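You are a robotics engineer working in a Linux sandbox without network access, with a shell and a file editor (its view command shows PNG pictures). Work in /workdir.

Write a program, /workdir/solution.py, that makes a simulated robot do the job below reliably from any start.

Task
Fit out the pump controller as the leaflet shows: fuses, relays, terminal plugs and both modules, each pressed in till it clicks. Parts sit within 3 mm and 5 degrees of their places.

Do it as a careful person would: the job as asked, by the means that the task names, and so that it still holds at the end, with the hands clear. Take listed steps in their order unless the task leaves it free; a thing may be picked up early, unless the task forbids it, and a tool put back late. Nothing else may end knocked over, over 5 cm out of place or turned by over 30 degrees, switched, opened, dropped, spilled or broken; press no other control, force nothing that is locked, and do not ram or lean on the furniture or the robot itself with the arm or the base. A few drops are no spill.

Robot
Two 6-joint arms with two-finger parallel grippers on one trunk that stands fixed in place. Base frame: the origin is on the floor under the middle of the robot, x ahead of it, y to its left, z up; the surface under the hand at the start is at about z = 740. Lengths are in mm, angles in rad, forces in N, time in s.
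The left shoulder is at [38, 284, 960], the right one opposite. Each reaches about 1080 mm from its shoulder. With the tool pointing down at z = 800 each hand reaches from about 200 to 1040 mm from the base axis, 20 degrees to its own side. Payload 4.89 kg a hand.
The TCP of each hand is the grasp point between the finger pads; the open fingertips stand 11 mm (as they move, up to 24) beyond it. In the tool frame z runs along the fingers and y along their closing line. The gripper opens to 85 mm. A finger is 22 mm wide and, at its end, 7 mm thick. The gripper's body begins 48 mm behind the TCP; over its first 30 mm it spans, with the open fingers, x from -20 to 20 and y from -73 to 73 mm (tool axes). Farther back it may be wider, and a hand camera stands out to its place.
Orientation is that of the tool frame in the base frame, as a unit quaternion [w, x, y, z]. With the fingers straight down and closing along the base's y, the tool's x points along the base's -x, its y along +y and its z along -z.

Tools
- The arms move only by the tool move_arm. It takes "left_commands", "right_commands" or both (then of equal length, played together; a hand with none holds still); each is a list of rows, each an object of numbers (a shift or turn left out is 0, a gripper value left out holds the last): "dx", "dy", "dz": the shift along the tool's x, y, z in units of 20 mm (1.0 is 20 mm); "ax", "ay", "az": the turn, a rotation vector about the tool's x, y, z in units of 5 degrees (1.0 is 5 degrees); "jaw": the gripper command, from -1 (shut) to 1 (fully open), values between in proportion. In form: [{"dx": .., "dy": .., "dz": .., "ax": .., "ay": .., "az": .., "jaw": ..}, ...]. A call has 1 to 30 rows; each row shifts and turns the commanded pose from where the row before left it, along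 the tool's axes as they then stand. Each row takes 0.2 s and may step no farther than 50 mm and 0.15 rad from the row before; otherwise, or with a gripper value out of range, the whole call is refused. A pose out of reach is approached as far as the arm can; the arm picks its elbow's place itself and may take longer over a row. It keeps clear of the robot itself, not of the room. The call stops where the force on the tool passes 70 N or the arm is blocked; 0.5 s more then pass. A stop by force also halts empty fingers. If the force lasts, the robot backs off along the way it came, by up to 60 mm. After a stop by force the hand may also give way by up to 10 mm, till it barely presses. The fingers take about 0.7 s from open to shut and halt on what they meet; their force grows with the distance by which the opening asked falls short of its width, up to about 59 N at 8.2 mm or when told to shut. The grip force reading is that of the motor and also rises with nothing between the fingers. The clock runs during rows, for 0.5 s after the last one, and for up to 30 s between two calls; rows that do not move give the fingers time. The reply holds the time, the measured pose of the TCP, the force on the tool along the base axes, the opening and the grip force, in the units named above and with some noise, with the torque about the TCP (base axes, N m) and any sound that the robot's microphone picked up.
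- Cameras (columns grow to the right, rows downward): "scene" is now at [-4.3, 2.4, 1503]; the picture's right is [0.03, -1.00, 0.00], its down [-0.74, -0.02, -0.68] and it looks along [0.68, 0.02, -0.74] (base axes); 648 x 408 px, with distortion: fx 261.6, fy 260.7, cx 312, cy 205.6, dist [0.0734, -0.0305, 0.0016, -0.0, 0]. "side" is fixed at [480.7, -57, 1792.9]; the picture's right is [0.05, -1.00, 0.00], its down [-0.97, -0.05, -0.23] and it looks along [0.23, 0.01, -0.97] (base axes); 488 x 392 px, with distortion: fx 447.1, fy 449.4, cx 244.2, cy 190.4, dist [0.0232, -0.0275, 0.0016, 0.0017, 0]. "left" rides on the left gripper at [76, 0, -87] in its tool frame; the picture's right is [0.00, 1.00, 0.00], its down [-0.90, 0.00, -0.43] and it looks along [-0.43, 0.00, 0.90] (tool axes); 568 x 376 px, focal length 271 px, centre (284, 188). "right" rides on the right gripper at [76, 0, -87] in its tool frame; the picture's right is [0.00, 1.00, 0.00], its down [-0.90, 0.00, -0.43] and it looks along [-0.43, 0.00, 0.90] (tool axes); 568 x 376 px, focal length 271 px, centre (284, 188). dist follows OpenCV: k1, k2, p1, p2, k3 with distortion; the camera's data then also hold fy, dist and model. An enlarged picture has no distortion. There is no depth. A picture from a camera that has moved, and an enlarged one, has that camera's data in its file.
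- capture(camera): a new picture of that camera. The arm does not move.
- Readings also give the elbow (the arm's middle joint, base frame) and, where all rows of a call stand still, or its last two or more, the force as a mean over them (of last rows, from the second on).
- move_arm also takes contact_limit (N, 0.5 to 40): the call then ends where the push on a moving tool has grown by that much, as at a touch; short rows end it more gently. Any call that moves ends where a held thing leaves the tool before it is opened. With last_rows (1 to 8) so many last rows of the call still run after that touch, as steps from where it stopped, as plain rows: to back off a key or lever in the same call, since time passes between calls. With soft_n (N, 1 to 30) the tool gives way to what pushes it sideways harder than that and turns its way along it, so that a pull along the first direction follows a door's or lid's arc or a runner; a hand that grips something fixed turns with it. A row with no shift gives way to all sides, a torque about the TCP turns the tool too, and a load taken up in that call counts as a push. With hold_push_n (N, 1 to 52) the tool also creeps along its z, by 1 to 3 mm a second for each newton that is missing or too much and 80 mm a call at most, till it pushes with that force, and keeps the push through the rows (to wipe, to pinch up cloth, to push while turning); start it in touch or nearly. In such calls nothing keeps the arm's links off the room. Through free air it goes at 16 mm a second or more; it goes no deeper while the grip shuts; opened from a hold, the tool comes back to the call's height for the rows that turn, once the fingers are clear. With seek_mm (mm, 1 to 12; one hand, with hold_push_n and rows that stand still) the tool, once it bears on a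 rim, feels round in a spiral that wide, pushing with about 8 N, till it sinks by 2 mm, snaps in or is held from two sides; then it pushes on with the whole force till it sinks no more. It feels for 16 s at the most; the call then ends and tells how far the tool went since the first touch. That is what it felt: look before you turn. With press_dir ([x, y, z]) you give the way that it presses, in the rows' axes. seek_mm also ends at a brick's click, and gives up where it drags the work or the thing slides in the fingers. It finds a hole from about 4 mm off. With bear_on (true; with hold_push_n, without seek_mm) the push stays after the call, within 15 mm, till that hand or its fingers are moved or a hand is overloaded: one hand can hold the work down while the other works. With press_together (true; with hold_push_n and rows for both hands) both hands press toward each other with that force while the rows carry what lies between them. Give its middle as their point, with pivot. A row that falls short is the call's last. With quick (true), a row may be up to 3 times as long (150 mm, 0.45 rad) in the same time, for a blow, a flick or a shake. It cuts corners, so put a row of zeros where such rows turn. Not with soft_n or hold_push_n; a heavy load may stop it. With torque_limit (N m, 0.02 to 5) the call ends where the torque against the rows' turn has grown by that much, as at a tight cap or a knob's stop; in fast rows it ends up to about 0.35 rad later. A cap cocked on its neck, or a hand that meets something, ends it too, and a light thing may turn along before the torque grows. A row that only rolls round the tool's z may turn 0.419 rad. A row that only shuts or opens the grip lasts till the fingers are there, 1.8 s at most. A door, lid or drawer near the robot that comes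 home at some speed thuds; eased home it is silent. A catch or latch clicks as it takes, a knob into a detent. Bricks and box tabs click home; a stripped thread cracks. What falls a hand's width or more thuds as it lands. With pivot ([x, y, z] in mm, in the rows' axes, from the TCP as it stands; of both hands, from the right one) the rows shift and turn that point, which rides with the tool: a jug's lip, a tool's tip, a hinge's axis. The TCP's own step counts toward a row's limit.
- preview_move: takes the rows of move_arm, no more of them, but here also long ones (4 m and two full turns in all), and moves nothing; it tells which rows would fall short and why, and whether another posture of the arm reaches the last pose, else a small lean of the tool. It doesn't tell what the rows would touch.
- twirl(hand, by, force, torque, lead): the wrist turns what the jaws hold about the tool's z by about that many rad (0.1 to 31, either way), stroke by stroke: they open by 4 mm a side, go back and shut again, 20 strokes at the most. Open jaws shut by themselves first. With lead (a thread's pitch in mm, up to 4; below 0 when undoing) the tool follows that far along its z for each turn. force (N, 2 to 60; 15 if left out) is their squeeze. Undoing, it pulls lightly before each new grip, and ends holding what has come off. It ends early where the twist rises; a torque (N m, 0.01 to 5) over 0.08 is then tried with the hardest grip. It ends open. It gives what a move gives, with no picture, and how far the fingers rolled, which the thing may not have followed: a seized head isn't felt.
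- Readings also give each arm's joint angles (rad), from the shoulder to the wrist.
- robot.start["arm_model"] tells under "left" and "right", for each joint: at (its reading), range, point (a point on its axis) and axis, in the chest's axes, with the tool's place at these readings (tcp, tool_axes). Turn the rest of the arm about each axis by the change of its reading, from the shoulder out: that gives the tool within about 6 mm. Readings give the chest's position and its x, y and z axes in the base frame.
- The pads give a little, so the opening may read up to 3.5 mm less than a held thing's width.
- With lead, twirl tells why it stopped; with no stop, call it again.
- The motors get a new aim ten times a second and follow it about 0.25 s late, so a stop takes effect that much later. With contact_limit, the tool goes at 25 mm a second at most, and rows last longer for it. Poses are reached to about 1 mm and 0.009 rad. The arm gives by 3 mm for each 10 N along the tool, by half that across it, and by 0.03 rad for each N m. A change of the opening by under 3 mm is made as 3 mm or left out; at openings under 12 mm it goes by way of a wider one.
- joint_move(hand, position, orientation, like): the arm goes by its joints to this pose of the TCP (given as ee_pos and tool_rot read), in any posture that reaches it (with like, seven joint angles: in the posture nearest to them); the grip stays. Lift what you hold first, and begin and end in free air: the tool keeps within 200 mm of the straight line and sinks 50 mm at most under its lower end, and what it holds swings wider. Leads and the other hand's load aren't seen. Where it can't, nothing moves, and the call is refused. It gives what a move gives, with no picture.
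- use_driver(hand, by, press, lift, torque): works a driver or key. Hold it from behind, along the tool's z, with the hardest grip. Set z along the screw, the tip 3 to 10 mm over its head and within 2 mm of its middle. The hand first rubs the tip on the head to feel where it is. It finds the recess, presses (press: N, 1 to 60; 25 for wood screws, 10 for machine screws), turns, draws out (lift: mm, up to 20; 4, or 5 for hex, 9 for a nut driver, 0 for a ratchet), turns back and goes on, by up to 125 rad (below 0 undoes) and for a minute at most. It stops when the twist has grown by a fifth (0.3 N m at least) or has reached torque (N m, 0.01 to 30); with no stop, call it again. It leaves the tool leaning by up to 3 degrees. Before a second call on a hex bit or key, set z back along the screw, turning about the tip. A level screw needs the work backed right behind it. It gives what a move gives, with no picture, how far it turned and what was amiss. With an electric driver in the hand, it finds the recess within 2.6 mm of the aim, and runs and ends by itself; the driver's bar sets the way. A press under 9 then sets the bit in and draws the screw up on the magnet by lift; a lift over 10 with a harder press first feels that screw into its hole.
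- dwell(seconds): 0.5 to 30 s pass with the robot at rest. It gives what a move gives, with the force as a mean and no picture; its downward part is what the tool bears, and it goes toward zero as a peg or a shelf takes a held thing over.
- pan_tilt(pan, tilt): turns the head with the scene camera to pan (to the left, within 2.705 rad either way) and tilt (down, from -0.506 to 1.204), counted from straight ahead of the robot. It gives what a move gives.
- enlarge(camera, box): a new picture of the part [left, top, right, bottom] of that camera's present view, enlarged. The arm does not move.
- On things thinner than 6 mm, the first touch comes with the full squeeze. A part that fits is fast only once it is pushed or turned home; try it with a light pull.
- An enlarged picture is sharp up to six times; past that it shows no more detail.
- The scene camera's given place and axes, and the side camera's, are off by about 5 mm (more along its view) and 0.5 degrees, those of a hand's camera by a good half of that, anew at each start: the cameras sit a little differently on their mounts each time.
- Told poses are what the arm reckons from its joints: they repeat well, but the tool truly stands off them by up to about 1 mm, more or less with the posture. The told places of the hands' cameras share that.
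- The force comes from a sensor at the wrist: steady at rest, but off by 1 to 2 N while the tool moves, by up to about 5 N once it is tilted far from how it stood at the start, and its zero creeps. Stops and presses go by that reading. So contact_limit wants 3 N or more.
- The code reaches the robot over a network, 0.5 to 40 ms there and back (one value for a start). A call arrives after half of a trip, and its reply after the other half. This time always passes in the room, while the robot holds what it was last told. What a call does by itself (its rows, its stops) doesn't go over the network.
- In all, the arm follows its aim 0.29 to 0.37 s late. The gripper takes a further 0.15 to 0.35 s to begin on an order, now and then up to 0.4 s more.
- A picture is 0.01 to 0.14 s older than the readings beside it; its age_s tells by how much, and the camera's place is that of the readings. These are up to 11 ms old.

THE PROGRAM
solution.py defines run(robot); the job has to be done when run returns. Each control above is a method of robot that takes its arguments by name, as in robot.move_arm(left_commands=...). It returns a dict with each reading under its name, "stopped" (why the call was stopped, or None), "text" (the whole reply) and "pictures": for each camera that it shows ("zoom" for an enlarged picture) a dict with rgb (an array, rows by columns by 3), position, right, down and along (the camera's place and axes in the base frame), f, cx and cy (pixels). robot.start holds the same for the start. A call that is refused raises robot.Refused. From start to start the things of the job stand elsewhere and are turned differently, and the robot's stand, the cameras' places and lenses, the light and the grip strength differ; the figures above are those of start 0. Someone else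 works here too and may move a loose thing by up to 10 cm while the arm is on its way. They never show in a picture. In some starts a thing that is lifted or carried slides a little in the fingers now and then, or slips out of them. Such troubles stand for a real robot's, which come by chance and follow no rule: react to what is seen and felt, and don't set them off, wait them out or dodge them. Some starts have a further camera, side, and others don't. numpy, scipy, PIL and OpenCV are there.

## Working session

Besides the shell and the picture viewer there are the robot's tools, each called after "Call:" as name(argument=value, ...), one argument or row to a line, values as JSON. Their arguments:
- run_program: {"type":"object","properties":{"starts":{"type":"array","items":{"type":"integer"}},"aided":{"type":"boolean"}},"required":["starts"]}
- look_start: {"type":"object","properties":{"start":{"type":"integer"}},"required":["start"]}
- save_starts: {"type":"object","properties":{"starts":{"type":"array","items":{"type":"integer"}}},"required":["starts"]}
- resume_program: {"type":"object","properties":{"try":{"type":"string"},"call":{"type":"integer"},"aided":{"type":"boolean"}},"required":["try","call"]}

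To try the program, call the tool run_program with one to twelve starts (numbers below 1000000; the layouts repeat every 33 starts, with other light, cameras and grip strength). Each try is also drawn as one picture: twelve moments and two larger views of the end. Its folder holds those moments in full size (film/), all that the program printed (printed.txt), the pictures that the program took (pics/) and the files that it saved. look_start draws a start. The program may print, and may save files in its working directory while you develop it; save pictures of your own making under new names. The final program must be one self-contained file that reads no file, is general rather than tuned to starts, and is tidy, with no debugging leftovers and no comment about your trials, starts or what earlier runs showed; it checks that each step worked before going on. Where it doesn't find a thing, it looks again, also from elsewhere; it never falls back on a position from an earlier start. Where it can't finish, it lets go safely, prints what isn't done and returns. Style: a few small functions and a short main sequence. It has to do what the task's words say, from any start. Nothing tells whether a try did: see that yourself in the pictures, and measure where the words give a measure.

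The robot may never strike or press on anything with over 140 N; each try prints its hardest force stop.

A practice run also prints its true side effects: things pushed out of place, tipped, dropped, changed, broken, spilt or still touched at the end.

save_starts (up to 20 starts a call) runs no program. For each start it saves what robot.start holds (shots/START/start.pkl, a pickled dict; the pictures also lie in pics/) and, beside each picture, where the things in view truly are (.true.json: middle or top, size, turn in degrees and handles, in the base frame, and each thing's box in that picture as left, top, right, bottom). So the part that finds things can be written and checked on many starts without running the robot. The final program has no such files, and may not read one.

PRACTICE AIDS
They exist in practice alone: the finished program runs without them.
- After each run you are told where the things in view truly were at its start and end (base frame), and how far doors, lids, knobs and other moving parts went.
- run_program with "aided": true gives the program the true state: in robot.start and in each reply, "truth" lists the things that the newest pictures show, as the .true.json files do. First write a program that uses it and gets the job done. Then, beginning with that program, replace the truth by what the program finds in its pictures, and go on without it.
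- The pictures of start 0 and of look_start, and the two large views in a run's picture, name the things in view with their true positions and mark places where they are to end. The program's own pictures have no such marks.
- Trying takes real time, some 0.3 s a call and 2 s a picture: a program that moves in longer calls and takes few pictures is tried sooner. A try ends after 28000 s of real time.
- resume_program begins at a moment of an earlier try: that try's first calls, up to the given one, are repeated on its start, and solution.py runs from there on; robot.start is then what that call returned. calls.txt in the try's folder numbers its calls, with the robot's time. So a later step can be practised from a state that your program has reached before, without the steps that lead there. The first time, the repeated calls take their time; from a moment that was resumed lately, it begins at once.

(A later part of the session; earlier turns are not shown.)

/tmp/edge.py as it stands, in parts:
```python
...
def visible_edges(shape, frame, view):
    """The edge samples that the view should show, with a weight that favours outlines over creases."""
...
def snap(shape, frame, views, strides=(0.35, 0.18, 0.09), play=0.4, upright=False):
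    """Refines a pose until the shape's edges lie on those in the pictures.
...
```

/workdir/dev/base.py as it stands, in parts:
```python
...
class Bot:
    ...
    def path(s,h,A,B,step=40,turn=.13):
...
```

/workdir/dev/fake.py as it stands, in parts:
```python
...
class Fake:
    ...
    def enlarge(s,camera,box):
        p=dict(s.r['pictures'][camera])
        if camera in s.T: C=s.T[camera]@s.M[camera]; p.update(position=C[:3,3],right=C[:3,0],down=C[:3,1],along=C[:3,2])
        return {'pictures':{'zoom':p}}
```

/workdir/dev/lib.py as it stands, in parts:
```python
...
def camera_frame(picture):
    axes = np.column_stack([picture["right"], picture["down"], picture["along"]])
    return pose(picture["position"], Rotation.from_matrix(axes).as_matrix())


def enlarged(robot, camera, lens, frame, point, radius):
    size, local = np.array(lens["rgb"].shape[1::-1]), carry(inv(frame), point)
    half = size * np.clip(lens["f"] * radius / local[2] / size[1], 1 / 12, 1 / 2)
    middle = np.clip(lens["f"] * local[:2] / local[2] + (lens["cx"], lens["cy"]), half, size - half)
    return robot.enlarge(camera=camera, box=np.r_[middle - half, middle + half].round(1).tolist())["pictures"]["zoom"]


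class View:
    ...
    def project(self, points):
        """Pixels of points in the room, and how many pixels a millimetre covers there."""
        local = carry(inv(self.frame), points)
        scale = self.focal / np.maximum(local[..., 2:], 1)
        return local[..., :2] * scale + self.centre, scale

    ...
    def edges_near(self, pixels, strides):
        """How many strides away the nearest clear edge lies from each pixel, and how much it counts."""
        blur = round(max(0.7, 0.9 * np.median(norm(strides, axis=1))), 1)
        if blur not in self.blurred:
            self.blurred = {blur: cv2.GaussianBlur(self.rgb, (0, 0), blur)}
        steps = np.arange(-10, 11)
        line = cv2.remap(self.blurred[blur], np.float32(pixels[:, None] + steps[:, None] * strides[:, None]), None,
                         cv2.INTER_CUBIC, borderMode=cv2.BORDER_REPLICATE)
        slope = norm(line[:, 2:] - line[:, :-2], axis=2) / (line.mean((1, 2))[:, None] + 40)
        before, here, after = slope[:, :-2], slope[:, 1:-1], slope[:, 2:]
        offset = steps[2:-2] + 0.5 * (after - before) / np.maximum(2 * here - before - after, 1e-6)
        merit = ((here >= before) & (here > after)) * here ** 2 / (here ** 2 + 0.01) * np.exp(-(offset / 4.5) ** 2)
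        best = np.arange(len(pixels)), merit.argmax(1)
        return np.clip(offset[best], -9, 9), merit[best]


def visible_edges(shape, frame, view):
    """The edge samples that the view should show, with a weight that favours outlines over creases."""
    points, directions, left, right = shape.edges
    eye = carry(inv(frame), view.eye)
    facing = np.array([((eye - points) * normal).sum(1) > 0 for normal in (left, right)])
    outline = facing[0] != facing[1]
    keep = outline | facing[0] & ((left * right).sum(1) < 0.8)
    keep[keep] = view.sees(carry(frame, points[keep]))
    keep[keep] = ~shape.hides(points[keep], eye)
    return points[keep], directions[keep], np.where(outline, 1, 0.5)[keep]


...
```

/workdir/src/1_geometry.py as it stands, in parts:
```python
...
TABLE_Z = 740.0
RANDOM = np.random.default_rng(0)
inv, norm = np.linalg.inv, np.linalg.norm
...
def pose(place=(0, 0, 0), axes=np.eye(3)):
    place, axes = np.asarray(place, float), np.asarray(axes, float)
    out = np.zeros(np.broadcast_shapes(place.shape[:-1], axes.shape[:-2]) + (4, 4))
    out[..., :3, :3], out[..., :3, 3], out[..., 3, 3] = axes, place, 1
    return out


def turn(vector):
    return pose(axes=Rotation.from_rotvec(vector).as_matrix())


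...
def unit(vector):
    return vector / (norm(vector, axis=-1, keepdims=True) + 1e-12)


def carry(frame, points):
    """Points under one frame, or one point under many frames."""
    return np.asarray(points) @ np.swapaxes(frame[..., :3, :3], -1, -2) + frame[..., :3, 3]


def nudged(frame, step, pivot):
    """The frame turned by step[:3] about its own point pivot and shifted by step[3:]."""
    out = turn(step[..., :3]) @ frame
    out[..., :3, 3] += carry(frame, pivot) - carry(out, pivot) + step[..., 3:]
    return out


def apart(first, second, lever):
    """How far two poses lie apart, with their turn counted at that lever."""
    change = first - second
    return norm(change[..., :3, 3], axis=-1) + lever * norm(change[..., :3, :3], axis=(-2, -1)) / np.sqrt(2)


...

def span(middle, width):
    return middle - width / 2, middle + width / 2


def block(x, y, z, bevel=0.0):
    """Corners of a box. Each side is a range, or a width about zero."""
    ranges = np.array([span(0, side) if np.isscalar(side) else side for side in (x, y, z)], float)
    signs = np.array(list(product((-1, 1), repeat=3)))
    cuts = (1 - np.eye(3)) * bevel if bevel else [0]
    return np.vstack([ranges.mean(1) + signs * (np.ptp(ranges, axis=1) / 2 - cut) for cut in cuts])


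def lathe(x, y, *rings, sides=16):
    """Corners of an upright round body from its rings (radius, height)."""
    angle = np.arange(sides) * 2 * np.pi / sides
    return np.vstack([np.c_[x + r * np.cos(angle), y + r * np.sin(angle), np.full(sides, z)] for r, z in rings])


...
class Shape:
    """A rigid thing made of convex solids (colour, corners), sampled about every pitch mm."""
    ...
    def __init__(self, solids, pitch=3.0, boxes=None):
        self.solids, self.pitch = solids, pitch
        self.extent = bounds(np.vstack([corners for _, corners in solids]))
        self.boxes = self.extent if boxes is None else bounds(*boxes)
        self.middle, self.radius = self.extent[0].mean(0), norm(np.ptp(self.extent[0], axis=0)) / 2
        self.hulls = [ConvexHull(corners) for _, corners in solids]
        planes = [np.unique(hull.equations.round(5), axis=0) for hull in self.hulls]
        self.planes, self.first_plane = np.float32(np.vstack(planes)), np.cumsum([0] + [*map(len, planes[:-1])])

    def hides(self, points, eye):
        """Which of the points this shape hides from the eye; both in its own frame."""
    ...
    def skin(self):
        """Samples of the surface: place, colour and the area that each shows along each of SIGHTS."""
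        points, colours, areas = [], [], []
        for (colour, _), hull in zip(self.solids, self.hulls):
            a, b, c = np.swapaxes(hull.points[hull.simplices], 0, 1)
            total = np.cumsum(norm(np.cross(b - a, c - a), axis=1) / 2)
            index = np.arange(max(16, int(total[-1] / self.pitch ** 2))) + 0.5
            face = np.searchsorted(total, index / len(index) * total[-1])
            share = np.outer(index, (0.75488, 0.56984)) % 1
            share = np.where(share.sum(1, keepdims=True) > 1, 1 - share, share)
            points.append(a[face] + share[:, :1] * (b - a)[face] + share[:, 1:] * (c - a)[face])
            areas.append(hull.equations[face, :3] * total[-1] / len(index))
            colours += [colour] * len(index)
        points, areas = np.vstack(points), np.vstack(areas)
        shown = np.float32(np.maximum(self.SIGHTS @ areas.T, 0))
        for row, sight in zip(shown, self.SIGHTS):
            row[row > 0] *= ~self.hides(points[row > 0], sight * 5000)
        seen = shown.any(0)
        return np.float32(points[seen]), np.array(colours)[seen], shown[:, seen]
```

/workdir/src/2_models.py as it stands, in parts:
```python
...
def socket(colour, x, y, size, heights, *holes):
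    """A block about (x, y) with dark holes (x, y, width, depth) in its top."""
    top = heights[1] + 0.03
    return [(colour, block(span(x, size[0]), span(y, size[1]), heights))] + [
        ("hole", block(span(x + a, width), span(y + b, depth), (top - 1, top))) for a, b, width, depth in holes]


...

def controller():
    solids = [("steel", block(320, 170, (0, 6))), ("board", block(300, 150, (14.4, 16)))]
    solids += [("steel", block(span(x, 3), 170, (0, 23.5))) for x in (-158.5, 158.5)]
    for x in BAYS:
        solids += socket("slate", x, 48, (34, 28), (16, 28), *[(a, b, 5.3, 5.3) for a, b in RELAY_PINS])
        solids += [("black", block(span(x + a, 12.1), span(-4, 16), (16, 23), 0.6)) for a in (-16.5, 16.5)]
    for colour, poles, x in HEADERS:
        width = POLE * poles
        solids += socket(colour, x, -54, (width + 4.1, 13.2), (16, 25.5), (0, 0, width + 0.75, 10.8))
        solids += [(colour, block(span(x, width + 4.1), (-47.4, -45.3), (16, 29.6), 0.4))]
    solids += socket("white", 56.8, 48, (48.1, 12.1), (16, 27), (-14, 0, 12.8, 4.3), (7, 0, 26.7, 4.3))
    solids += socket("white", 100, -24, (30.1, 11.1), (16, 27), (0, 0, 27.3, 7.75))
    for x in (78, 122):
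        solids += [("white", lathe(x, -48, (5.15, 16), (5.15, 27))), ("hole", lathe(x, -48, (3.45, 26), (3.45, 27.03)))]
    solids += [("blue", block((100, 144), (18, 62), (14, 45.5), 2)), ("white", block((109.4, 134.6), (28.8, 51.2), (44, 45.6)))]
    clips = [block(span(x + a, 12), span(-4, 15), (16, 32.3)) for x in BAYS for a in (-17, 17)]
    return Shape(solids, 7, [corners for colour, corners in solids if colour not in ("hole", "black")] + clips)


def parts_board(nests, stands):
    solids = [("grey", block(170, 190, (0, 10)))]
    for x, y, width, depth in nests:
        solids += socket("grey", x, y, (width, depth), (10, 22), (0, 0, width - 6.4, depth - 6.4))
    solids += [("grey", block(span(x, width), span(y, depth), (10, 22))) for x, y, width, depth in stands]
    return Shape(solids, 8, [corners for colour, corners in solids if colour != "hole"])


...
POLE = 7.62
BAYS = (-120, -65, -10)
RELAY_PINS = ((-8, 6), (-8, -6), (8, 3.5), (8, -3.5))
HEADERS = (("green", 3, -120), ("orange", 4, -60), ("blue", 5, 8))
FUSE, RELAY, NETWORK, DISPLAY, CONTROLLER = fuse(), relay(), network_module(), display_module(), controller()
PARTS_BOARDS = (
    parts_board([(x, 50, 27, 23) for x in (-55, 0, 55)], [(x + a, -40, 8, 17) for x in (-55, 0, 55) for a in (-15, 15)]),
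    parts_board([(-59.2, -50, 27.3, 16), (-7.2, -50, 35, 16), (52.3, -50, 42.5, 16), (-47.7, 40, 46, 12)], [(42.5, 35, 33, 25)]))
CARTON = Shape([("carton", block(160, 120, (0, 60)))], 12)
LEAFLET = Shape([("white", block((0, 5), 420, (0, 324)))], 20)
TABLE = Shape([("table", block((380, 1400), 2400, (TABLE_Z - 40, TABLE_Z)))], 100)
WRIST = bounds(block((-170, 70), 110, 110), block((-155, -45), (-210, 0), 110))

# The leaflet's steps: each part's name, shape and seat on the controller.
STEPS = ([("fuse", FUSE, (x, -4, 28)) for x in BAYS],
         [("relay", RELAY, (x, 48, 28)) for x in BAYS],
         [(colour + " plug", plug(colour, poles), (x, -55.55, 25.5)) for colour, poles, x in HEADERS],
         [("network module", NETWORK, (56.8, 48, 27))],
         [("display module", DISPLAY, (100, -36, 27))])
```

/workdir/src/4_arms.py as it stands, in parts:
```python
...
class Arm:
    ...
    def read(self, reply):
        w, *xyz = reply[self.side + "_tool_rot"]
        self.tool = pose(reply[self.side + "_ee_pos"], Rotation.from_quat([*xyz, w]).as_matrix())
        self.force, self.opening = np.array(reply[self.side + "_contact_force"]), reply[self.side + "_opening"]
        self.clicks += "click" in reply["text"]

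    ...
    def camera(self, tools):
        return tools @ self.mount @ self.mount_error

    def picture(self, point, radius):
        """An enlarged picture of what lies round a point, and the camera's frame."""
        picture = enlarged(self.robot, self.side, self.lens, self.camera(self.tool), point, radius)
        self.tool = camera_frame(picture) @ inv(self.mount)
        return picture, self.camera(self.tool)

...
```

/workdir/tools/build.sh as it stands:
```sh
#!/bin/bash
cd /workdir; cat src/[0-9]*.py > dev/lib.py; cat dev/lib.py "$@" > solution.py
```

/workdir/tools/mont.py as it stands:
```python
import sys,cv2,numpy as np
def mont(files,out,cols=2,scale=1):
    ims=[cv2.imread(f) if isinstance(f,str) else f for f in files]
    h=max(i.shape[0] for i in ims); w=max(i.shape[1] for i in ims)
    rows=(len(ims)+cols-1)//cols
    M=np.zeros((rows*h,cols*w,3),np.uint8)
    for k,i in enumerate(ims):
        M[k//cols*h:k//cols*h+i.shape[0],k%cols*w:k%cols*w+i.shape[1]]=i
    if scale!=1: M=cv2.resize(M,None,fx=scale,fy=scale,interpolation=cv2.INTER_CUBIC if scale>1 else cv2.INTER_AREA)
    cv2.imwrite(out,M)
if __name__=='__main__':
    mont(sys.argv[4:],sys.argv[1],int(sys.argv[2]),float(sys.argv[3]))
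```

View /tmp/m.png

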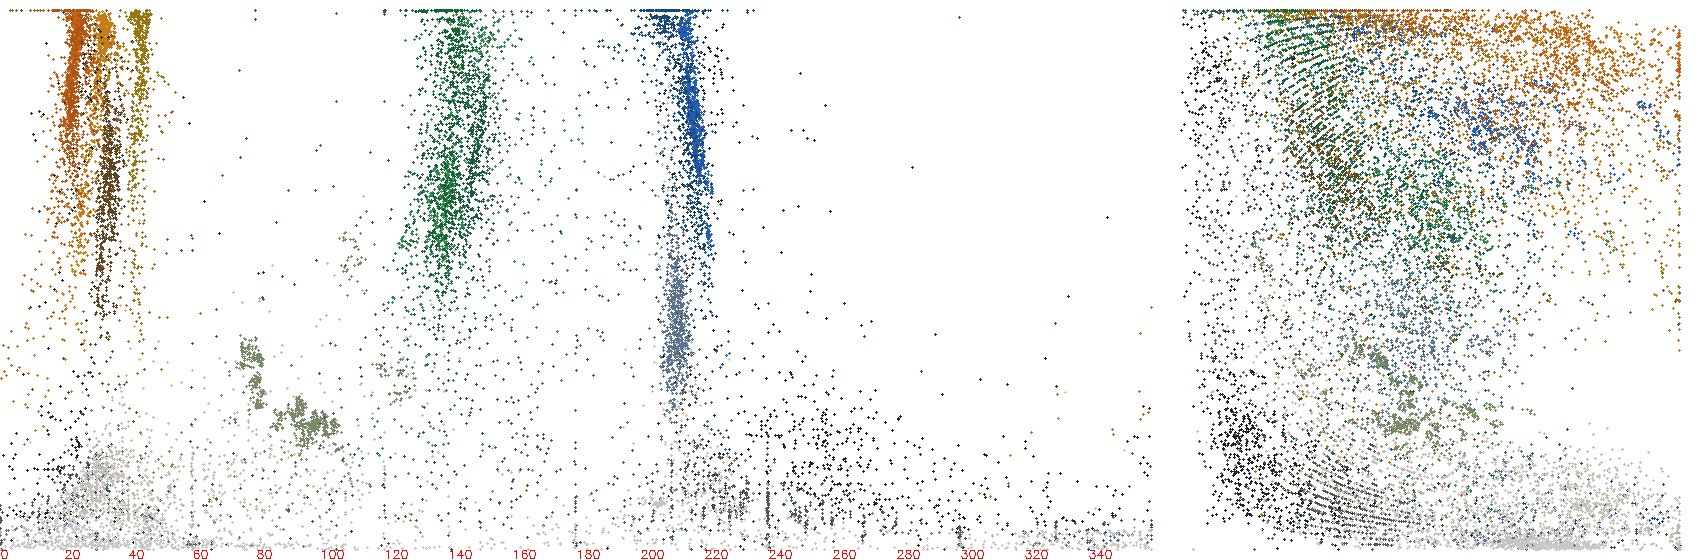

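```bash
cd /workdir && export OMP_NUM_THREADS=1 && python3 - <<'E'
s=open('src/2_models.py').read()
a=s.index('def controller():'); b=s.index('def parts_board')
s=s[:a]+'''def controller():
    solids = [("steel", block(320, 170, (0, 5.5))), ("green", block(300, 150, (13.5, 15.1)))]
    solids += [("steel", block(span(x, 3), 170, (0, 22.5))) for x in (-158.5, 158.5)]
    for x in BAYS:
        solids += socket("slate", x, 48, (34, 28), (15, 27.1), *[(a, b, 5.3, 5.3) for a, b in RELAY_PINS])
        solids += [("black", block(span(x + a, 12.1), span(-4, 16), (15, 22.1), 0.6)) for a in (-16.5, 16.5)]
    for colour, poles, x in HEADERS:
        width = POLE * poles
        solids += socket(colour, x, -54, (width + 4.1, 13.2), (15, 24.6), (0, 0, width + 0.75, 10.8))
        solids += [(colour, block(span(x, width + 4.1), (-47.4, -45.3), (15, 28.7), 0.4))]
    solids += socket("white", 56.8, 48, (48.1, 12.1), (15, 26.1), (-14, 0, 12.8, 4.3), (7, 0, 26.7, 4.3))
    solids += socket("white", 100, -24, (30.1, 11.1), (15, 26.1), (0, 0, 27.3, 7.75))
    for x in (78, 122):
        solids += [("white", lathe(x, -48, (5.15, 15), (5.15, 26.1))), ("hole", lathe(x, -48, (3.45, 25), (3.45, 26.13)))]
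    solids += [("blue", block((100, 144), (18, 62), (14, 44.9), 2)), ("white", block(span(122, 25.2), span(40, 22.4), (44, 45)))]
    clips = [block(span(x + a, 12), span(-4, 15), (15, 31.4)) for x in BAYS for a in (-17, 17)]
    return Shape(solids, 7, [corners for colour, corners in solids if colour not in ("hole", "black")] + clips)


'''+s[b:]
s=s.replace("(x, -4, 28))","(x, -4, 27.1))").replace("(x, 48, 28))","(x, 48, 27.1))").replace("-55.55, 25.5","-55.55, 24.6").replace("(56.8, 48, 27))","(56.8, 48, 26.1))").replace("(100, -36, 27))","(100, -36, 26.1))")
s=s.replace('"grey"','"white"')
s=s.replace('''TABLE = Shape([("table", block((380, 1400), 2400, (TABLE_Z - 40, TABLE_Z)))], 100)\n''','')
s=s.replace('''LEAFLET = Shape([("white", block((0, 5), 420, (0, 324)))], 20)''','''LEAFLET, LEAFLET_LEAN = Shape([("white", block((-6, 0), 420, (0, 320)))], 20), 0.62''')
open('src/2_models.py','w').write(s)
E
cat > src/3_vision.py <<'E'

# ---------------------------------------------------------------- vision

# The lowest and the highest hue, saturation and value of each colour.
COLOURS = {
    "table": ((192, 0.17, 0.1), (232, 0.68, 1)), "blue": ((204, 0.52, 0.15), (235, 1, 1)),
    "green": ((110, 0.22, 0.1), (175, 1, 1)), "screen": ((60, 0.13, 0.2), (135, 0.6, 1)),
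    "orange": ((8, 0.5, 0.18), (28, 1, 1)), "amber": ((20, 0.45, 0.18), (40, 1, 1)),
    "gold": ((35, 0.4, 0.12), (58, 1, 1)), "carton": ((20, 0.25, 0.1), (48, 1, 1)),
    "white": ((0, 0, 0.26), (360, 0.21, 1)), "steel": ((0, 0, 0.1), (360, 0.6, 1)),
    "slate": ((0, 0, 0), (360, 0.4, 0.55)), "hole": ((0, 0, 0), (360, 1, 0.42)),
    "black": ((0, 0, 0), (360, 1, 0.27)),
}


def camera_frame(picture):
    axes = np.column_stack([picture["right"], picture["down"], picture["along"]])
    return pose(picture["position"], Rotation.from_matrix(axes).as_matrix())


def lens_matrix(picture):
    return np.array([[picture["f"], 0, picture["cx"] - 0.5], [0, picture["f"], picture["cy"] - 0.5], [0, 0, 1]])


class View:
    """A picture, its camera's frame, and the scenery (shape, frame) that is known to be there."""

    def __init__(self, picture, frame, scenery=()):
        self.rgb, self.frame, self.eye, self.scenery = picture["rgb"], frame, frame[:3, 3], scenery
        self.focal, self.matrix = picture["f"], lens_matrix(picture) @ inv(frame)[:3]
        self.size, self.blurred = np.array(self.rgb.shape[1::-1]), {}

    def project(self, points):
        """Pixels of points in the room, and how many pixels a millimetre covers there."""
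        rays = carry(self.matrix, points)
        depth = np.maximum(rays[..., 2:], 1)
        return rays[..., :2] / depth, self.focal / depth

    def sees(self, points):
        pixels = self.project(points)[0]
        clear = ((pixels > 3) & (pixels < self.size - 4)).all(1)
        for shape, frame in self.scenery:
            aside = norm(np.cross(unit(points - self.eye), carry(frame, shape.middle) - self.eye), axis=1)
            behind = clear & (aside < shape.radius)
            clear[behind] = ~shape.hides(carry(inv(frame), points[behind]), carry(inv(frame), self.eye))
        return clear

    @cached_property
    def masks(self):
        hsv = cv2.cvtColor(cv2.GaussianBlur(np.float32(self.rgb) / 256, (0, 0), 0.7), cv2.COLOR_RGB2HSV)
        return {colour: cv2.inRange(hsv, *limits) > 0 for colour, limits in COLOURS.items()}

    @cached_property
    def explained(self):
        """The pixels that lie off the table or on the leaflet, or look like the scenery there."""
        solids = [(carry(frame, corners), 0 if shape is LEAFLET else 1 << list(COLOURS).index(colour))
                  for shape, frame in self.scenery for colour, corners in shape.solids]
        codes = np.zeros(self.rgb.shape[:2], np.uint16)
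        for corners, code in sorted(solids, key=lambda solid: solid[0][:, 2].min()):
            pixels, scale = self.project(corners)
            ahead = pixels[scale[:, 0] < self.focal / 20]
            if len(ahead):
                cv2.fillConvexPoly(codes, cv2.convexHull(np.int32(ahead.round())), code)
        alike = [mask & (cv2.dilate(codes & 1 << i, np.ones((7, 7))) > 0) for i, mask in enumerate(self.masks.values())]
        return np.any([codes == 0, *alike], axis=0)

    def evidence(self, colours, blur):
        """For each colour a map: 1 where it shows and is not explained, 0 where it is, -1 elsewhere."""
        maps = [np.where(self.masks[colour], ~self.explained, np.float32(-1)) for colour in colours]
        return np.array([np.pad(cv2.blur(one, (int(blur) * 2 + 1,) * 2)[1:-1, 1:-1], 1) for one in maps])

    def edges_near(self, pixels, strides):
        """How many strides away the nearest clear edge lies from each pixel, and how much it counts."""
        blur = 0.7 * 1.3 ** max(0, round(np.log(np.median(norm(strides, axis=1)) / 0.78) / np.log(1.3)))
        if blur not in self.blurred:
            self.blurred[blur] = cv2.GaussianBlur(np.float32(self.rgb), (0, 0), blur)
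        steps = np.arange(-10, 11)
        line = cv2.remap(self.blurred[blur], np.float32(pixels[:, None] + steps[:, None] * strides[:, None]), None,
                         cv2.INTER_CUBIC, borderMode=cv2.BORDER_REPLICATE)
        slope = norm(line[:, 2:] - line[:, :-2], axis=2) / (line.mean((1, 2))[:, None] + 40)
        before, here, after = slope[:, :-2], slope[:, 1:-1], slope[:, 2:]
        offset = steps[2:-2] + 0.5 * (after - before) / np.maximum(2 * here - before - after, 1e-6)
        merit = ((here >= before) & (here > after)) * here ** 2 / (here ** 2 + 0.01) * np.exp(-(offset / 4.5) ** 2)
        best = np.arange(len(pixels)), merit.argmax(1)
        return np.clip(offset[best], -9, 9), merit[best]


E
python3 - <<'E'
e=open('/tmp/edge.py').read(); e=e[e.index('def visible_edges'):]
open('/workdir/src/3_vision.py','a').write(e+'''

def colour_scores(shape, frames, view, maps):
    """For each pose, the evidence under the shape's outline, as a solid angle."""
    points, colours, shown = shape.skin
    rays = np.float32(view.matrix @ frames)
    rays = rays[..., :3] @ points.T + rays[..., 3:]
    columns, rows = (np.clip(rays[:, i] / rays[:, 2] + 0.5, 0, view.size[i] - 1).astype(int) for i in (0, 1))
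    sights = ((view.eye - carry(frames, shape.middle))[:, None] @ frames[:, :3, :3])[:, 0]
    areas = shown[(sights @ Shape.SIGHTS.T).argmax(1)]
    return (maps[colours, rows, columns] * areas).sum(1) / (sights ** 2).sum(1)


def fittest(shape, frames, scores, count, spacing):
    """The indices of the best poses, no two of them within the spacing."""
    centred, left, chosen = frames @ pose(shape.middle), np.argsort(-scores), []
    while len(left) and len(chosen) < count:
        chosen.append(left[0])
        left = left[apart(centred[left], centred[left[0]], shape.radius) > spacing]
    return chosen


def search(shape, frames, views, upright=False, count=10):
    """Lets a crowd of poses climb toward the shape's colours in the views; returns the best and their scores."""
    centre = np.median(carry(frames, shape.middle), axis=0)
    ranges = [norm(view.eye - centre) for view in views]
    free = np.array((0, 0, 1, 1, 1, 0) if upright else [1] * 6) / np.repeat((shape.radius, 1.5), 3)
    whole = shape.skin[2].sum(1).mean() * len(views)

    def rate(poses):
        return sum(colour_scores(shape, poses, *sight) * far ** 2 for *sight, far in zip(views, maps, ranges)) / whole

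    for share, crowd, rounds in ((0.16, 30 * count, 12), (0.08, 8 * count, 30), (0.03, 3 * count, 50)):
        stride = share * shape.radius
        maps = [view.evidence(shape.colours, 0.6 * stride * view.project(centre)[1][0]) for view in views]
        frames = frames[fittest(shape, frames, rate(frames), crowd, 0.3 * shape.radius)]
        scores = rate(frames)
        for _ in range(rounds):
            steps = RANDOM.normal(size=(len(frames), 6)) * RANDOM.exponential(stride, (len(frames), 1)) * free
            trials = nudged(frames, steps, shape.middle)
            rated = rate(trials)
            frames[rated > scores], scores = trials[rated > scores], np.maximum(rated, scores)
    best = fittest(shape, frames, scores, count, 0.5 * shape.radius)
    return frames[best], scores[best]


def likeness(shape, frame, views):
    """The share of the shape's visible surface that has the right colour in the views."""
    points, colours, shown = shape.skin
    right = whole = 0
    for view in views:
        areas = shown[(Shape.SIGHTS @ (carry(inv(frame), view.eye) - shape.middle)).argmax()]
        seen = view.sees(carry(frame, points))
        columns, rows = view.project(carry(frame, points[seen]))[0].round().astype(int).T
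        right += areas[seen] @ np.array([view.masks[colour] for colour in shape.colours])[colours[seen], rows, columns]
        whole += areas[seen].sum()
    return right / (whole + 10)


def scatter(shape, middles, upright=False):
    """Poses with the shape's middle at these points, turned at random: upright, or mostly on some face."""
    turns = turn(np.outer(RANDOM.uniform(0, 2 * np.pi, len(middles)), Z))
    if upright:
        turns = turns @ turn(Y * LEAFLET_LEAN * (shape is LEAFLET))
        return pose((middles - carry(turns, shape.middle)) * (X + Y) + TABLE_Z * Z) @ turns
    tumbles = RANDOM.normal(size=(len(middles), 3)) * RANDOM.choice((0, 0.4), (len(middles), 1))
    return pose(middles) @ turns @ turn(tumbles) @ RANDOM.choice(FACES, len(middles)) @ pose(-shape.middle)


def spot(shape, view, upright=False):
    """The likeliest poses of a shape anywhere in a view, and their scores."""
    areas = np.bincount(shape.skin[1], shape.skin[2].mean(0))
    weights = sum((view.masks[colour] & ~view.explained) * np.sqrt(area)
                  for colour, area in zip(shape.colours, areas) if colour != "steel").ravel() + 1e-9
    rows, columns = np.divmod(RANDOM.choice(len(weights), 3000, p=weights / weights.sum()), view.size[0])
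    rays = np.c_[columns, rows, np.ones(len(rows))] @ inv(view.matrix[:, :3]).T
    heights = TABLE_Z + RANDOM.uniform(5, 25, (len(rays), 1))
    return search(shape, scatter(shape, view.eye + rays * (heights - view.eye[2]) / rays[:, 2:], upright), [view], upright, 16)
''')
s=open('/workdir/src/1_geometry.py').read()
s=s.replace("        self.solids, self.pitch = solids, pitch\n","        self.solids, self.pitch, self.colours = solids, pitch, sorted({colour for colour, _ in solids})\n")
s=s.replace("colours += [colour] * len(index)","colours += [self.colours.index(colour)] * len(index)")
s=s.replace("def span(middle","FACES = turn(np.array([0 * X, 2 * X, X, -X, Y, -Y]) * np.pi / 2)\n\n\ndef span(middle")
open('/workdir/src/1_geometry.py','w').write(s)
s=open('/workdir/src/4_arms.py').read()
s=s.replace('''        picture = enlarged(self.robot, self.side, self.lens, self.camera(self.tool), point, radius)
''','''        whole = View(self.lens, self.camera(self.tool))
        middle, scale = whole.project(point)
        half = whole.size * np.clip(radius * scale / whole.size[1], 1 / 12, 1 / 2)
        middle = np.clip(middle, half, whole.size - half)
        box = np.r_[middle - half, middle + half].round(1).tolist()
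        picture = self.robot.enlarge(camera=self.side, box=box)["pictures"]["zoom"]
''')
open('/workdir/src/4_arms.py','w').write(s)
E
tools/build.sh dev/collect.py
cat > dev/tover.py <<'E'
import sys,pickle,glob,time; sys.path[:0]=['dev','tools']
from label import *
def mosaic(pics):
    eye=camera_frame(pics[0])[:3,3]; F=pose(eye,np.array([-Y,-X,-Z]).T)
    P=dict(rgb=np.zeros((880,1700,3),np.uint8),f=eye[2]-TABLE_Z,cx=900-eye[1],cy=1230-eye[0])
    for p in pics:
        cv2.warpPerspective(p['rgb'],View(P,F).matrix[:,:3]@inv(View(p,camera_frame(p)).matrix[:,:3]),(1700,880),P['rgb'],borderMode=cv2.BORDER_TRANSPARENT)
    return P,F
def draw(im,sh,T,v,c=(255,0,255)):
    for q in v.project(carry(T,visible_edges(sh,T,View(dict(rgb=v.rgb,f=1,cx=0,cy=0),v.frame) if 0 else v)[0]))[0]: cv2.circle(im,tuple(int(a) for a in q*16),10,c,-1,cv2.LINE_AA,4)
def table(v):
    r,c=np.nonzero(cv2.erode(np.uint8(v.masks['table']),np.ones((15,15)))); 
    xs,ys=np.percentile(1230-r,(.3,99.7)),np.percentile(900-c,(.3,99.7))
    return Shape([('table',np.array(list(product(np.linspace(*xs,20),np.linspace(*ys,20),(TABLE_Z-40,TABLE_Z)))))],100),xs,ys
if __name__=='__main__':
  for f in sorted(glob.glob('runs/00[89]*/data.pkl'))[int(sys.argv[1])::2]:
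    D=pickle.load(open(f,'rb')); P,F=mosaic(D['scene']); t0=time.time(); tab,xs,ys=table(View(P,F)); K=[(tab,np.eye(4))]; im=P['rgb'][:,:,::-1].copy(); o=f'{f[5:16]} {xs} {ys} '
    def err(p,key): return min([norm((p-t['centre'])[:2]) for t in D['truth'] if key in t['name']]+[999])
    for name,sh in [('controller',CONTROLLER),('leaflet',LEAFLET)]+[('carton',CARTON)]*5+[('board',b) for b in PARTS_BOARDS]:
        v=View(P,F,list(K)); T,S=spot(sh,v,True)
        R=[(*snap(sh,a,[v],(2,1,.5),.01,True)[:2],s) for a,s in zip(T,S) if s>=min(.6*S[0],S[0])]; R.sort(key=lambda r:-r[1]-.3*r[2]); r=R[0]
        o+=f'{name[:4]} {r[2]:.2f}/{r[1]:.2f}/{R[min(1,len(R)-1)][1]:.2f} e{err(r[0][:3,3],name):.0f} '
        if r[2]>.15: K.append((sh,r[0])); draw(im,sh,r[0],v)
    o+='%.0fs\n    '%(time.time()-t0)
    for name,sh,_ in sum(STEPS[:2:-1]+(STEPS[1],STEPS[2],STEPS[0]),[]):
        v=View(P,F,list(K)); T,S=spot(sh,v); m=carry(T,sh.middle); other=S[norm(m-m[0],axis=1)>40]
        o+=f'{name[:3]} {S[0]:.2f}/{max([*other,0]):.2f} e{err(m[0],name[-4:]):.0f} z{m[0,2]-740:.0f} '; K.append((sh,T[0])); draw(im,sh,T[0],v,(0,255,255))
    print(o,'%.0fs'%(time.time()-t0),flush=True); cv2.imwrite('/tmp/ov_'+f.split('/')[1][9:]+'.png',im)
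E
(python3 dev/tover.py 0 > /tmp/l0 2>&1 &  python3 dev/tover.py 1 > /tmp/l1 2>&1; wait); cat /tmp/l0 /tmp/l1
```

```text
008_start1/ [ 423. 1228.] [-577.  871.] cont 0.83/0.76/0.76 e11 leaf 0.33/0.43/0.24 e999 cart 0.77/0.57/0.51 e10 cart 0.88/0.54/0.54 e14 cart 0.75/0.61/0.61 e176 cart 0.81/0.57/0.57 e180 cart 0.02/0.41/0.34 e488 boar 1.40/0.65/0.43 e999 boar 1.57/0.69/0.45 e999 10s
    dis 1.75/0.00 e809 z46 net 1.13/1.05 e883 z36 rel 1.16/0.94 e2 z21 rel 1.01/0.00 e13 z10 rel 0.83/0.43 e22 z4 gre 1.89/0.00 e4 z24 ora 0.91/0.83 e13 z7 blu 1.06/1.03 e32 z42 fus 1.70/1.51 e456 z29 fus 1.52/1.46 e525 z38 fus 1.53/1.45 e483 z30  15s
008_start3/ [ 418. 1228.] [-497.  783.] cont 0.94/0.78/0.78 e10 leaf 0.34/0.63/0.41 e999 cart 0.97/0.69/0.69 e999 cart 0.95/0.68/0.68 e999 cart 0.76/0.61/0.61 e7 cart 0.75/0.57/0.57 e177 cart 0.00/0.00/0.00 e549 boar 0.98/0.64/0.42 e9 boar 1.31/0.64/0.41 e590 6s
    dis 1.41/1.30 e784 z50 net 1.16/0.98 e6 z27 rel 0.81/0.79 e19 z12 rel 0.68/0.57 e7 z17 rel 0.54/0.44 e34 z-3 gre 0.84/0.75 e10 z13 ora 0.73/0.00 e4 z19 blu 0.84/0.00 e5 z22 fus 1.43/1.34 e337 z26 fus 1.30/1.30 e686 z24 fus 1.33/1.25 e708 z38  10s
009_start10 [ 412. 1218.] [-640.  891.] cont 0.79/0.81/0.81 e6 leaf 0.55/0.34/0.23 e999 cart 0.77/0.62/0.59 e7 cart 0.84/0.64/0.65 e5 cart 0.76/0.65/0.65 e173 cart 0.80/0.65/0.61 e169 cart 0.00/0.36/0.36 e638 boar 1.20/0.53/0.43 e999 boar 1.41/0.71/0.45 e999 6s
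    dis 1.82/1.75 e999 z51 net 1.72/1.67 e531 z18 rel 0.95/0.86 e10 z14 rel 0.86/0.69 e9 z8 rel 0.67/0.66 e532 z25 gre 1.68/1.11 e7 z12 ora 0.69/0.00 e7 z7 blu 1.04/0.00 e5 z11 fus 1.59/1.52 e446 z25 fus 1.53/1.52 e399 z35 fus 1.47/1.47 e445 z44  11s
009_start12 [ 390. 1190.] [-791.  887.] cont 0.76/0.74/0.74 e10 leaf 0.29/0.55/0.32 e999 cart 0.91/0.54/0.54 e999 cart 0.86/0.61/0.61 e999 cart 0.90/0.47/0.46 e12 cart 0.80/0.52/0.52 e157 cart 0.00/0.40/0.38 e909 boar 0.92/0.59/0.39 e999 boar 1.46/0.66/0.41 e999 7s
    dis 1.40/1.29 e849 z51 net 1.15/1.14 e281 z17 rel 0.82/0.74 e28 z25 rel 0.75/0.60 e5 z9 rel 0.70/0.62 e4 z12 gre 1.19/1.18 e142 z18 ora 0.72/0.00 e35 z29 blu 1.35/1.17 e417 z19 fus 1.80/1.42 e430 z12 fus 1.67/1.38 e418 z34 fus 1.43/1.32 e457 z25  11s
009_start22 [ 415. 1218.] [-475.  879.] cont 0.86/0.77/0.77 e6 leaf 0.29/0.58/0.42 e999 cart 0.94/0.59/0.57 e999 cart 0.92/0.59/0.58 e999 cart 0.94/0.58/0.59 e10 cart 0.83/0.63/0.62 e174 cart 0.00/0.01/0.00 e379 boar 0.88/0.61/0.34 e999 boar 1.06/0.61/0.36 e999 6s
    dis 1.85/1.72 e813 z69 net 1.07/0.96 e22 z28 rel 0.92/0.88 e14 z38 rel 0.75/0.72 e24 z-3 rel 0.72/0.62 e5 z15 gre 0.79/0.00 e6 z13 ora 0.98/0.00 e9 z20 blu 0.95/0.00 e10 z10 fus 1.84/1.82 e283 z22 fus 1.92/1.82 e326 z26 fus 1.80/0.00 e341 z35  10s
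009_start32 [ 403. 1191.] [-542.  885.] cont 0.84/0.65/0.65 e15 leaf 0.30/0.86/0.47 e999 cart 0.88/0.58/0.57 e999 cart 0.85/0.56/0.45 e999 cart 0.87/0.43/0.41 e20 cart 0.80/0.43/0.43 e148 cart 0.00/0.38/0.30 e365 boar 1.35/0.53/0.34 e999 boar 1.56/0.58/0.33 e999 6s
    dis 1.84/0.00 e900 z37 net 1.27/1.19 e981 z52 rel 0.98/0.95 e12 z4 rel 0.91/0.82 e14 z7 rel 0.63/0.53 e8 z4 gre 1.07/0.00 e15 z16 ora 1.04/0.00 e15 z13 blu 1.08/1.00 e38 z38 fus 1.84/1.59 e472 z31 fus 1.56/1.55 e426 z29 fus 1.61/1.56 e568 z29  10s
009_start6/ [ 457. 1228.] [-586.  882.] cont 0.79/0.81/0.81 e3 leaf 0.50/0.48/0.40 e999 cart 0.83/0.61/0.57 e999 cart 0.84/0.69/0.69 e999 cart 0.75/0.68/0.65 e999 cart 0.82/0.65/0.64 e999 cart 0.00/0.45/0.34 e999 boar 1.22/0.65/0.44 e999 boar 1.33/0.67/0.35 e999 6s
    dis 1.32/1.29 e500 z37 net 1.54/0.00 e9 z20 rel 0.95/0.00 e16 z24 rel 0.78/0.74 e6 z13 rel 0.67/0.60 e21 z24 gre 1.16/1.09 e9 z14 ora 0.99/0.00 e7 z10 blu 0.92/0.00 e27 z27 fus 1.47/1.45 e420 z19 fus 1.51/1.39 e601 z36 fus 1.39/1.33 e634 z29  10s
009_start8/ [ 409. 1224.] [-689.  594.] cont 1.10/0.75/0.75 e1 leaf 0.29/0.81/0.48 e999 cart 0.84/0.66/0.66 e8 cart 0.84/0.68/0.67 e4 cart 0.80/0.67/0.67 e174 cart 0.80/0.66/0.66 e169 cart 0.00/0.00/0.00 e539 boar 1.10/0.66/0.45 e999 boar 0.99/0.67/0.37 e999 6s
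    dis 1.01/0.96 e804 z13 net 1.14/0.92 e16 z31 rel 1.00/0.93 e16 z7 rel 0.94/0.93 e9 z16 rel 0.95/0.92 e6 z11 gre 0.75/0.00 e15 z22 ora 0.71/0.00 e8 z18 blu 0.89/0.00 e7 z14 fus 1.33/1.33 e131 z17 fus 1.41/1.39 e702 z29 fus 1.46/1.43 e444 z29  11s
008_start2/ [ 411. 1202.] [-626.  883.] cont 0.90/0.66/0.66 e3 leaf 0.63/0.32/0.17 e999 cart 0.77/0.47/0.43 e162 cart 0.77/0.43/0.34 e159 cart 0.56/0.49/0.49 e3 cart 0.56/0.47/0.42 e10 cart 0.00/0.16/0.16 e733 boar 1.18/0.60/0.39 e999 boar 1.14/0.58/0.32 e999 10s
    dis 1.84/1.73 e969 z80 net 1.13/1.12 e516 z20 rel 0.83/0.77 e8 z26 rel 0.76/0.73 e7 z12 rel 0.70/0.51 e2 z6 gre 1.51/0.00 e9 z12 ora 0.80/0.00 e17 z16 blu 0.82/0.75 e41 z30 fus 1.60/1.54 e408 z32 fus 1.57/1.52 e377 z44 fus 1.55/1.51 e385 z21  15s
008_start5/ [ 387. 1196.] [-793.  798.] cont 0.77/0.81/0.81 e12 leaf 0.54/0.47/0.45 e999 cart 0.89/0.73/0.58 e999 cart 0.87/0.70/0.70 e999 cart 0.92/0.62/0.62 e11 cart 0.80/0.58/0.58 e157 cart 0.00/0.20/0.18 e728 boar 1.13/0.67/0.44 e999 boar 0.99/0.69/0.46 e999 7s
    dis 1.43/1.35 e345 z60 net 1.81/1.67 e400 z68 rel 0.83/0.69 e11 z15 rel 0.68/0.67 e439 z33 rel 0.70/0.67 e467 z46 gre 1.28/1.20 e14 z13 ora 0.99/0.00 e11 z22 blu 0.96/0.93 e59 z44 fus 1.42/1.35 e881 z13 fus 1.39/1.34 e898 z27 fus 1.35/1.35 e744 z23  11s
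009_start11 [ 404. 1198.] [-670.  598.] cont 0.83/0.73/0.73 e13 leaf 0.26/0.65/0.51 e999 cart 0.79/0.60/0.60 e10 cart 0.80/0.63/0.63 e160 cart 0.80/0.43/0.39 e154 cart 0.57/0.49/0.47 e18 cart 0.00/0.00/0.00 e554 boar 0.94/0.60/0.40 e999 boar 1.26/0.63/0.35 e999 6s
    dis 1.39/1.04 e26 z23 net 0.77/0.73 e510 z30 rel 1.09/0.89 e17 z18 rel 0.89/0.85 e18 z25 rel 0.88/0.70 e13 z11 gre 0.92/0.00 e12 z5 ora 0.71/0.67 e14 z9 blu 0.83/0.00 e39 z23 fus 1.36/0.00 e240 z31 fus 1.33/1.30 e214 z26 fus 1.37/1.34 e573 z38  11s
009_start21 [ 411. 1220.] [-546.  888.] cont 0.93/0.81/0.81 e4 leaf 0.40/0.77/0.47 e999 cart 0.95/0.69/0.69 e999 cart 0.88/0.68/0.68 e999 cart 0.97/0.54/0.54 e10 cart 0.78/0.49/0.48 e230 cart 0.01/0.27/0.27 e349 boar 1.46/0.62/0.45 e999 boar 1.93/0.70/0.46 e999 7s
    dis 1.79/1.71 e959 z44 net 1.84/1.68 e372 z38 rel 0.75/0.67 e12 z16 rel 0.64/0.63 e24 z24 rel 0.58/0.48 e15 z-1 gre 0.93/0.00 e3 z23 ora 0.52/0.00 e5 z14 blu 0.74/0.00 e9 z24 fus 1.70/1.58 e507 z14 fus 1.61/1.59 e674 z32 fus 1.59/1.54 e515 z47  11s
009_start30 [ 401. 1190.] [-626.  641.] cont 0.93/0.75/0.75 e13 leaf 0.22/0.88/0.41 e999 cart 0.75/0.56/0.48 e11 cart 0.80/0.54/0.53 e19 cart 0.73/0.57/0.57 e154 cart 0.78/0.51/0.50 e148 cart 0.00/0.00/0.00 e529 boar 1.01/0.58/0.37 e999 boar 0.92/0.63/0.38 e999 6s
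    dis 1.14/0.94 e4 z0 net 1.28/1.23 e319 z35 rel 0.83/0.68 e20 z19 rel 0.70/0.56 e22 z22 rel 0.48/0.48 e444 z27 gre 0.66/0.00 e12 z17 ora 0.73/0.00 e21 z10 blu 0.78/0.75 e46 z28 fus 1.28/1.27 e638 z23 fus 1.27/1.26 e361 z37 fus 1.45/1.42 e685 z32  10s
009_start4/ [ 407. 1203.] [-639.  887.] cont 0.90/0.70/0.70 e10 leaf 0.68/0.35/0.24 e999 cart 0.73/0.48/0.43 e19 cart 0.83/0.51/0.36 e9 cart 0.68/0.58/0.58 e158 cart 0.82/0.51/0.51 e159 cart 0.11/0.40/0.40 e545 boar 1.45/0.55/0.37 e999 boar 1.13/0.62/0.26 e999 7s
    dis 1.74/1.68 e999 z55 net 1.24/1.16 e999 z53 rel 1.08/0.00 e16 z16 rel 0.91/0.00 e12 z5 rel 0.72/0.42 e10 z10 gre 1.72/0.00 e10 z9 ora 0.86/0.86 e10 z12 blu 1.07/0.93 e16 z25 fus 1.52/1.44 e605 z30 fus 1.53/1.33 e555 z21 fus 1.47/1.45 e566 z32  11s
009_start7/ [ 401. 1186.] [-632.  881.] cont 0.76/0.66/0.66 e16 leaf 0.67/0.32/0.16 e999 cart 0.77/0.48/0.48 e18 cart 0.79/0.52/0.46 e15 cart 0.72/0.54/0.50 e149 cart 0.79/0.50/0.50 e148 cart 0.00/0.45/0.32 e706 boar 1.28/0.54/0.37 e999 boar 1.55/0.60/0.34 e999 6s
    dis 1.73/1.66 e861 z48 net 2.07/1.94 e497 z46 rel 0.87/0.68 e13 z8 rel 0.70/0.69 e7 z0 rel 0.68/0.65 e501 z46 gre 1.55/0.00 e32 z29 ora 0.65/0.00 e27 z16 blu 1.21/0.00 e32 z26 fus 1.50/1.48 e498 z31 fus 1.46/1.44 e429 z29 fus 1.46/1.40 e455 z21  11s
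009_start9/ [ 410. 1211.] [-607.  655.] cont 0.94/0.72/0.72 e17 leaf 0.09/0.72/0.23 e999 cart 0.71/0.63/0.56 e16 cart 0.80/0.48/0.45 e26 cart 0.73/0.66/0.66 e167 cart 0.77/0.51/0.46 e155 cart 0.00/0.41/0.20 e647 boar 1.20/0.59/0.41 e999 boar 1.29/0.55/0.35 e999 7s
    dis 1.16/1.15 e244 z21 net 1.69/1.64 e435 z17 rel 1.04/1.03 e22 z0 rel 1.05/1.02 e19 z1 rel 0.94/0.83 e20 z29 gre 1.63/0.00 e22 z20 ora 0.95/0.94 e19 z-1 blu 1.01/0.97 e25 z8 fus 1.36/1.36 e544 z18 fus 1.33/1.33 e662 z34 fus 1.33/1.30 e718 z31  11s
```

```bash
cd /workdir && python3 tools/mont.py /tmp/m.png 2 0.58 /tmp/ov_10.png /tmp/ov_12.png /tmp/ov_7.png /tmp/ov_9.png
```

```text
(no output)
```

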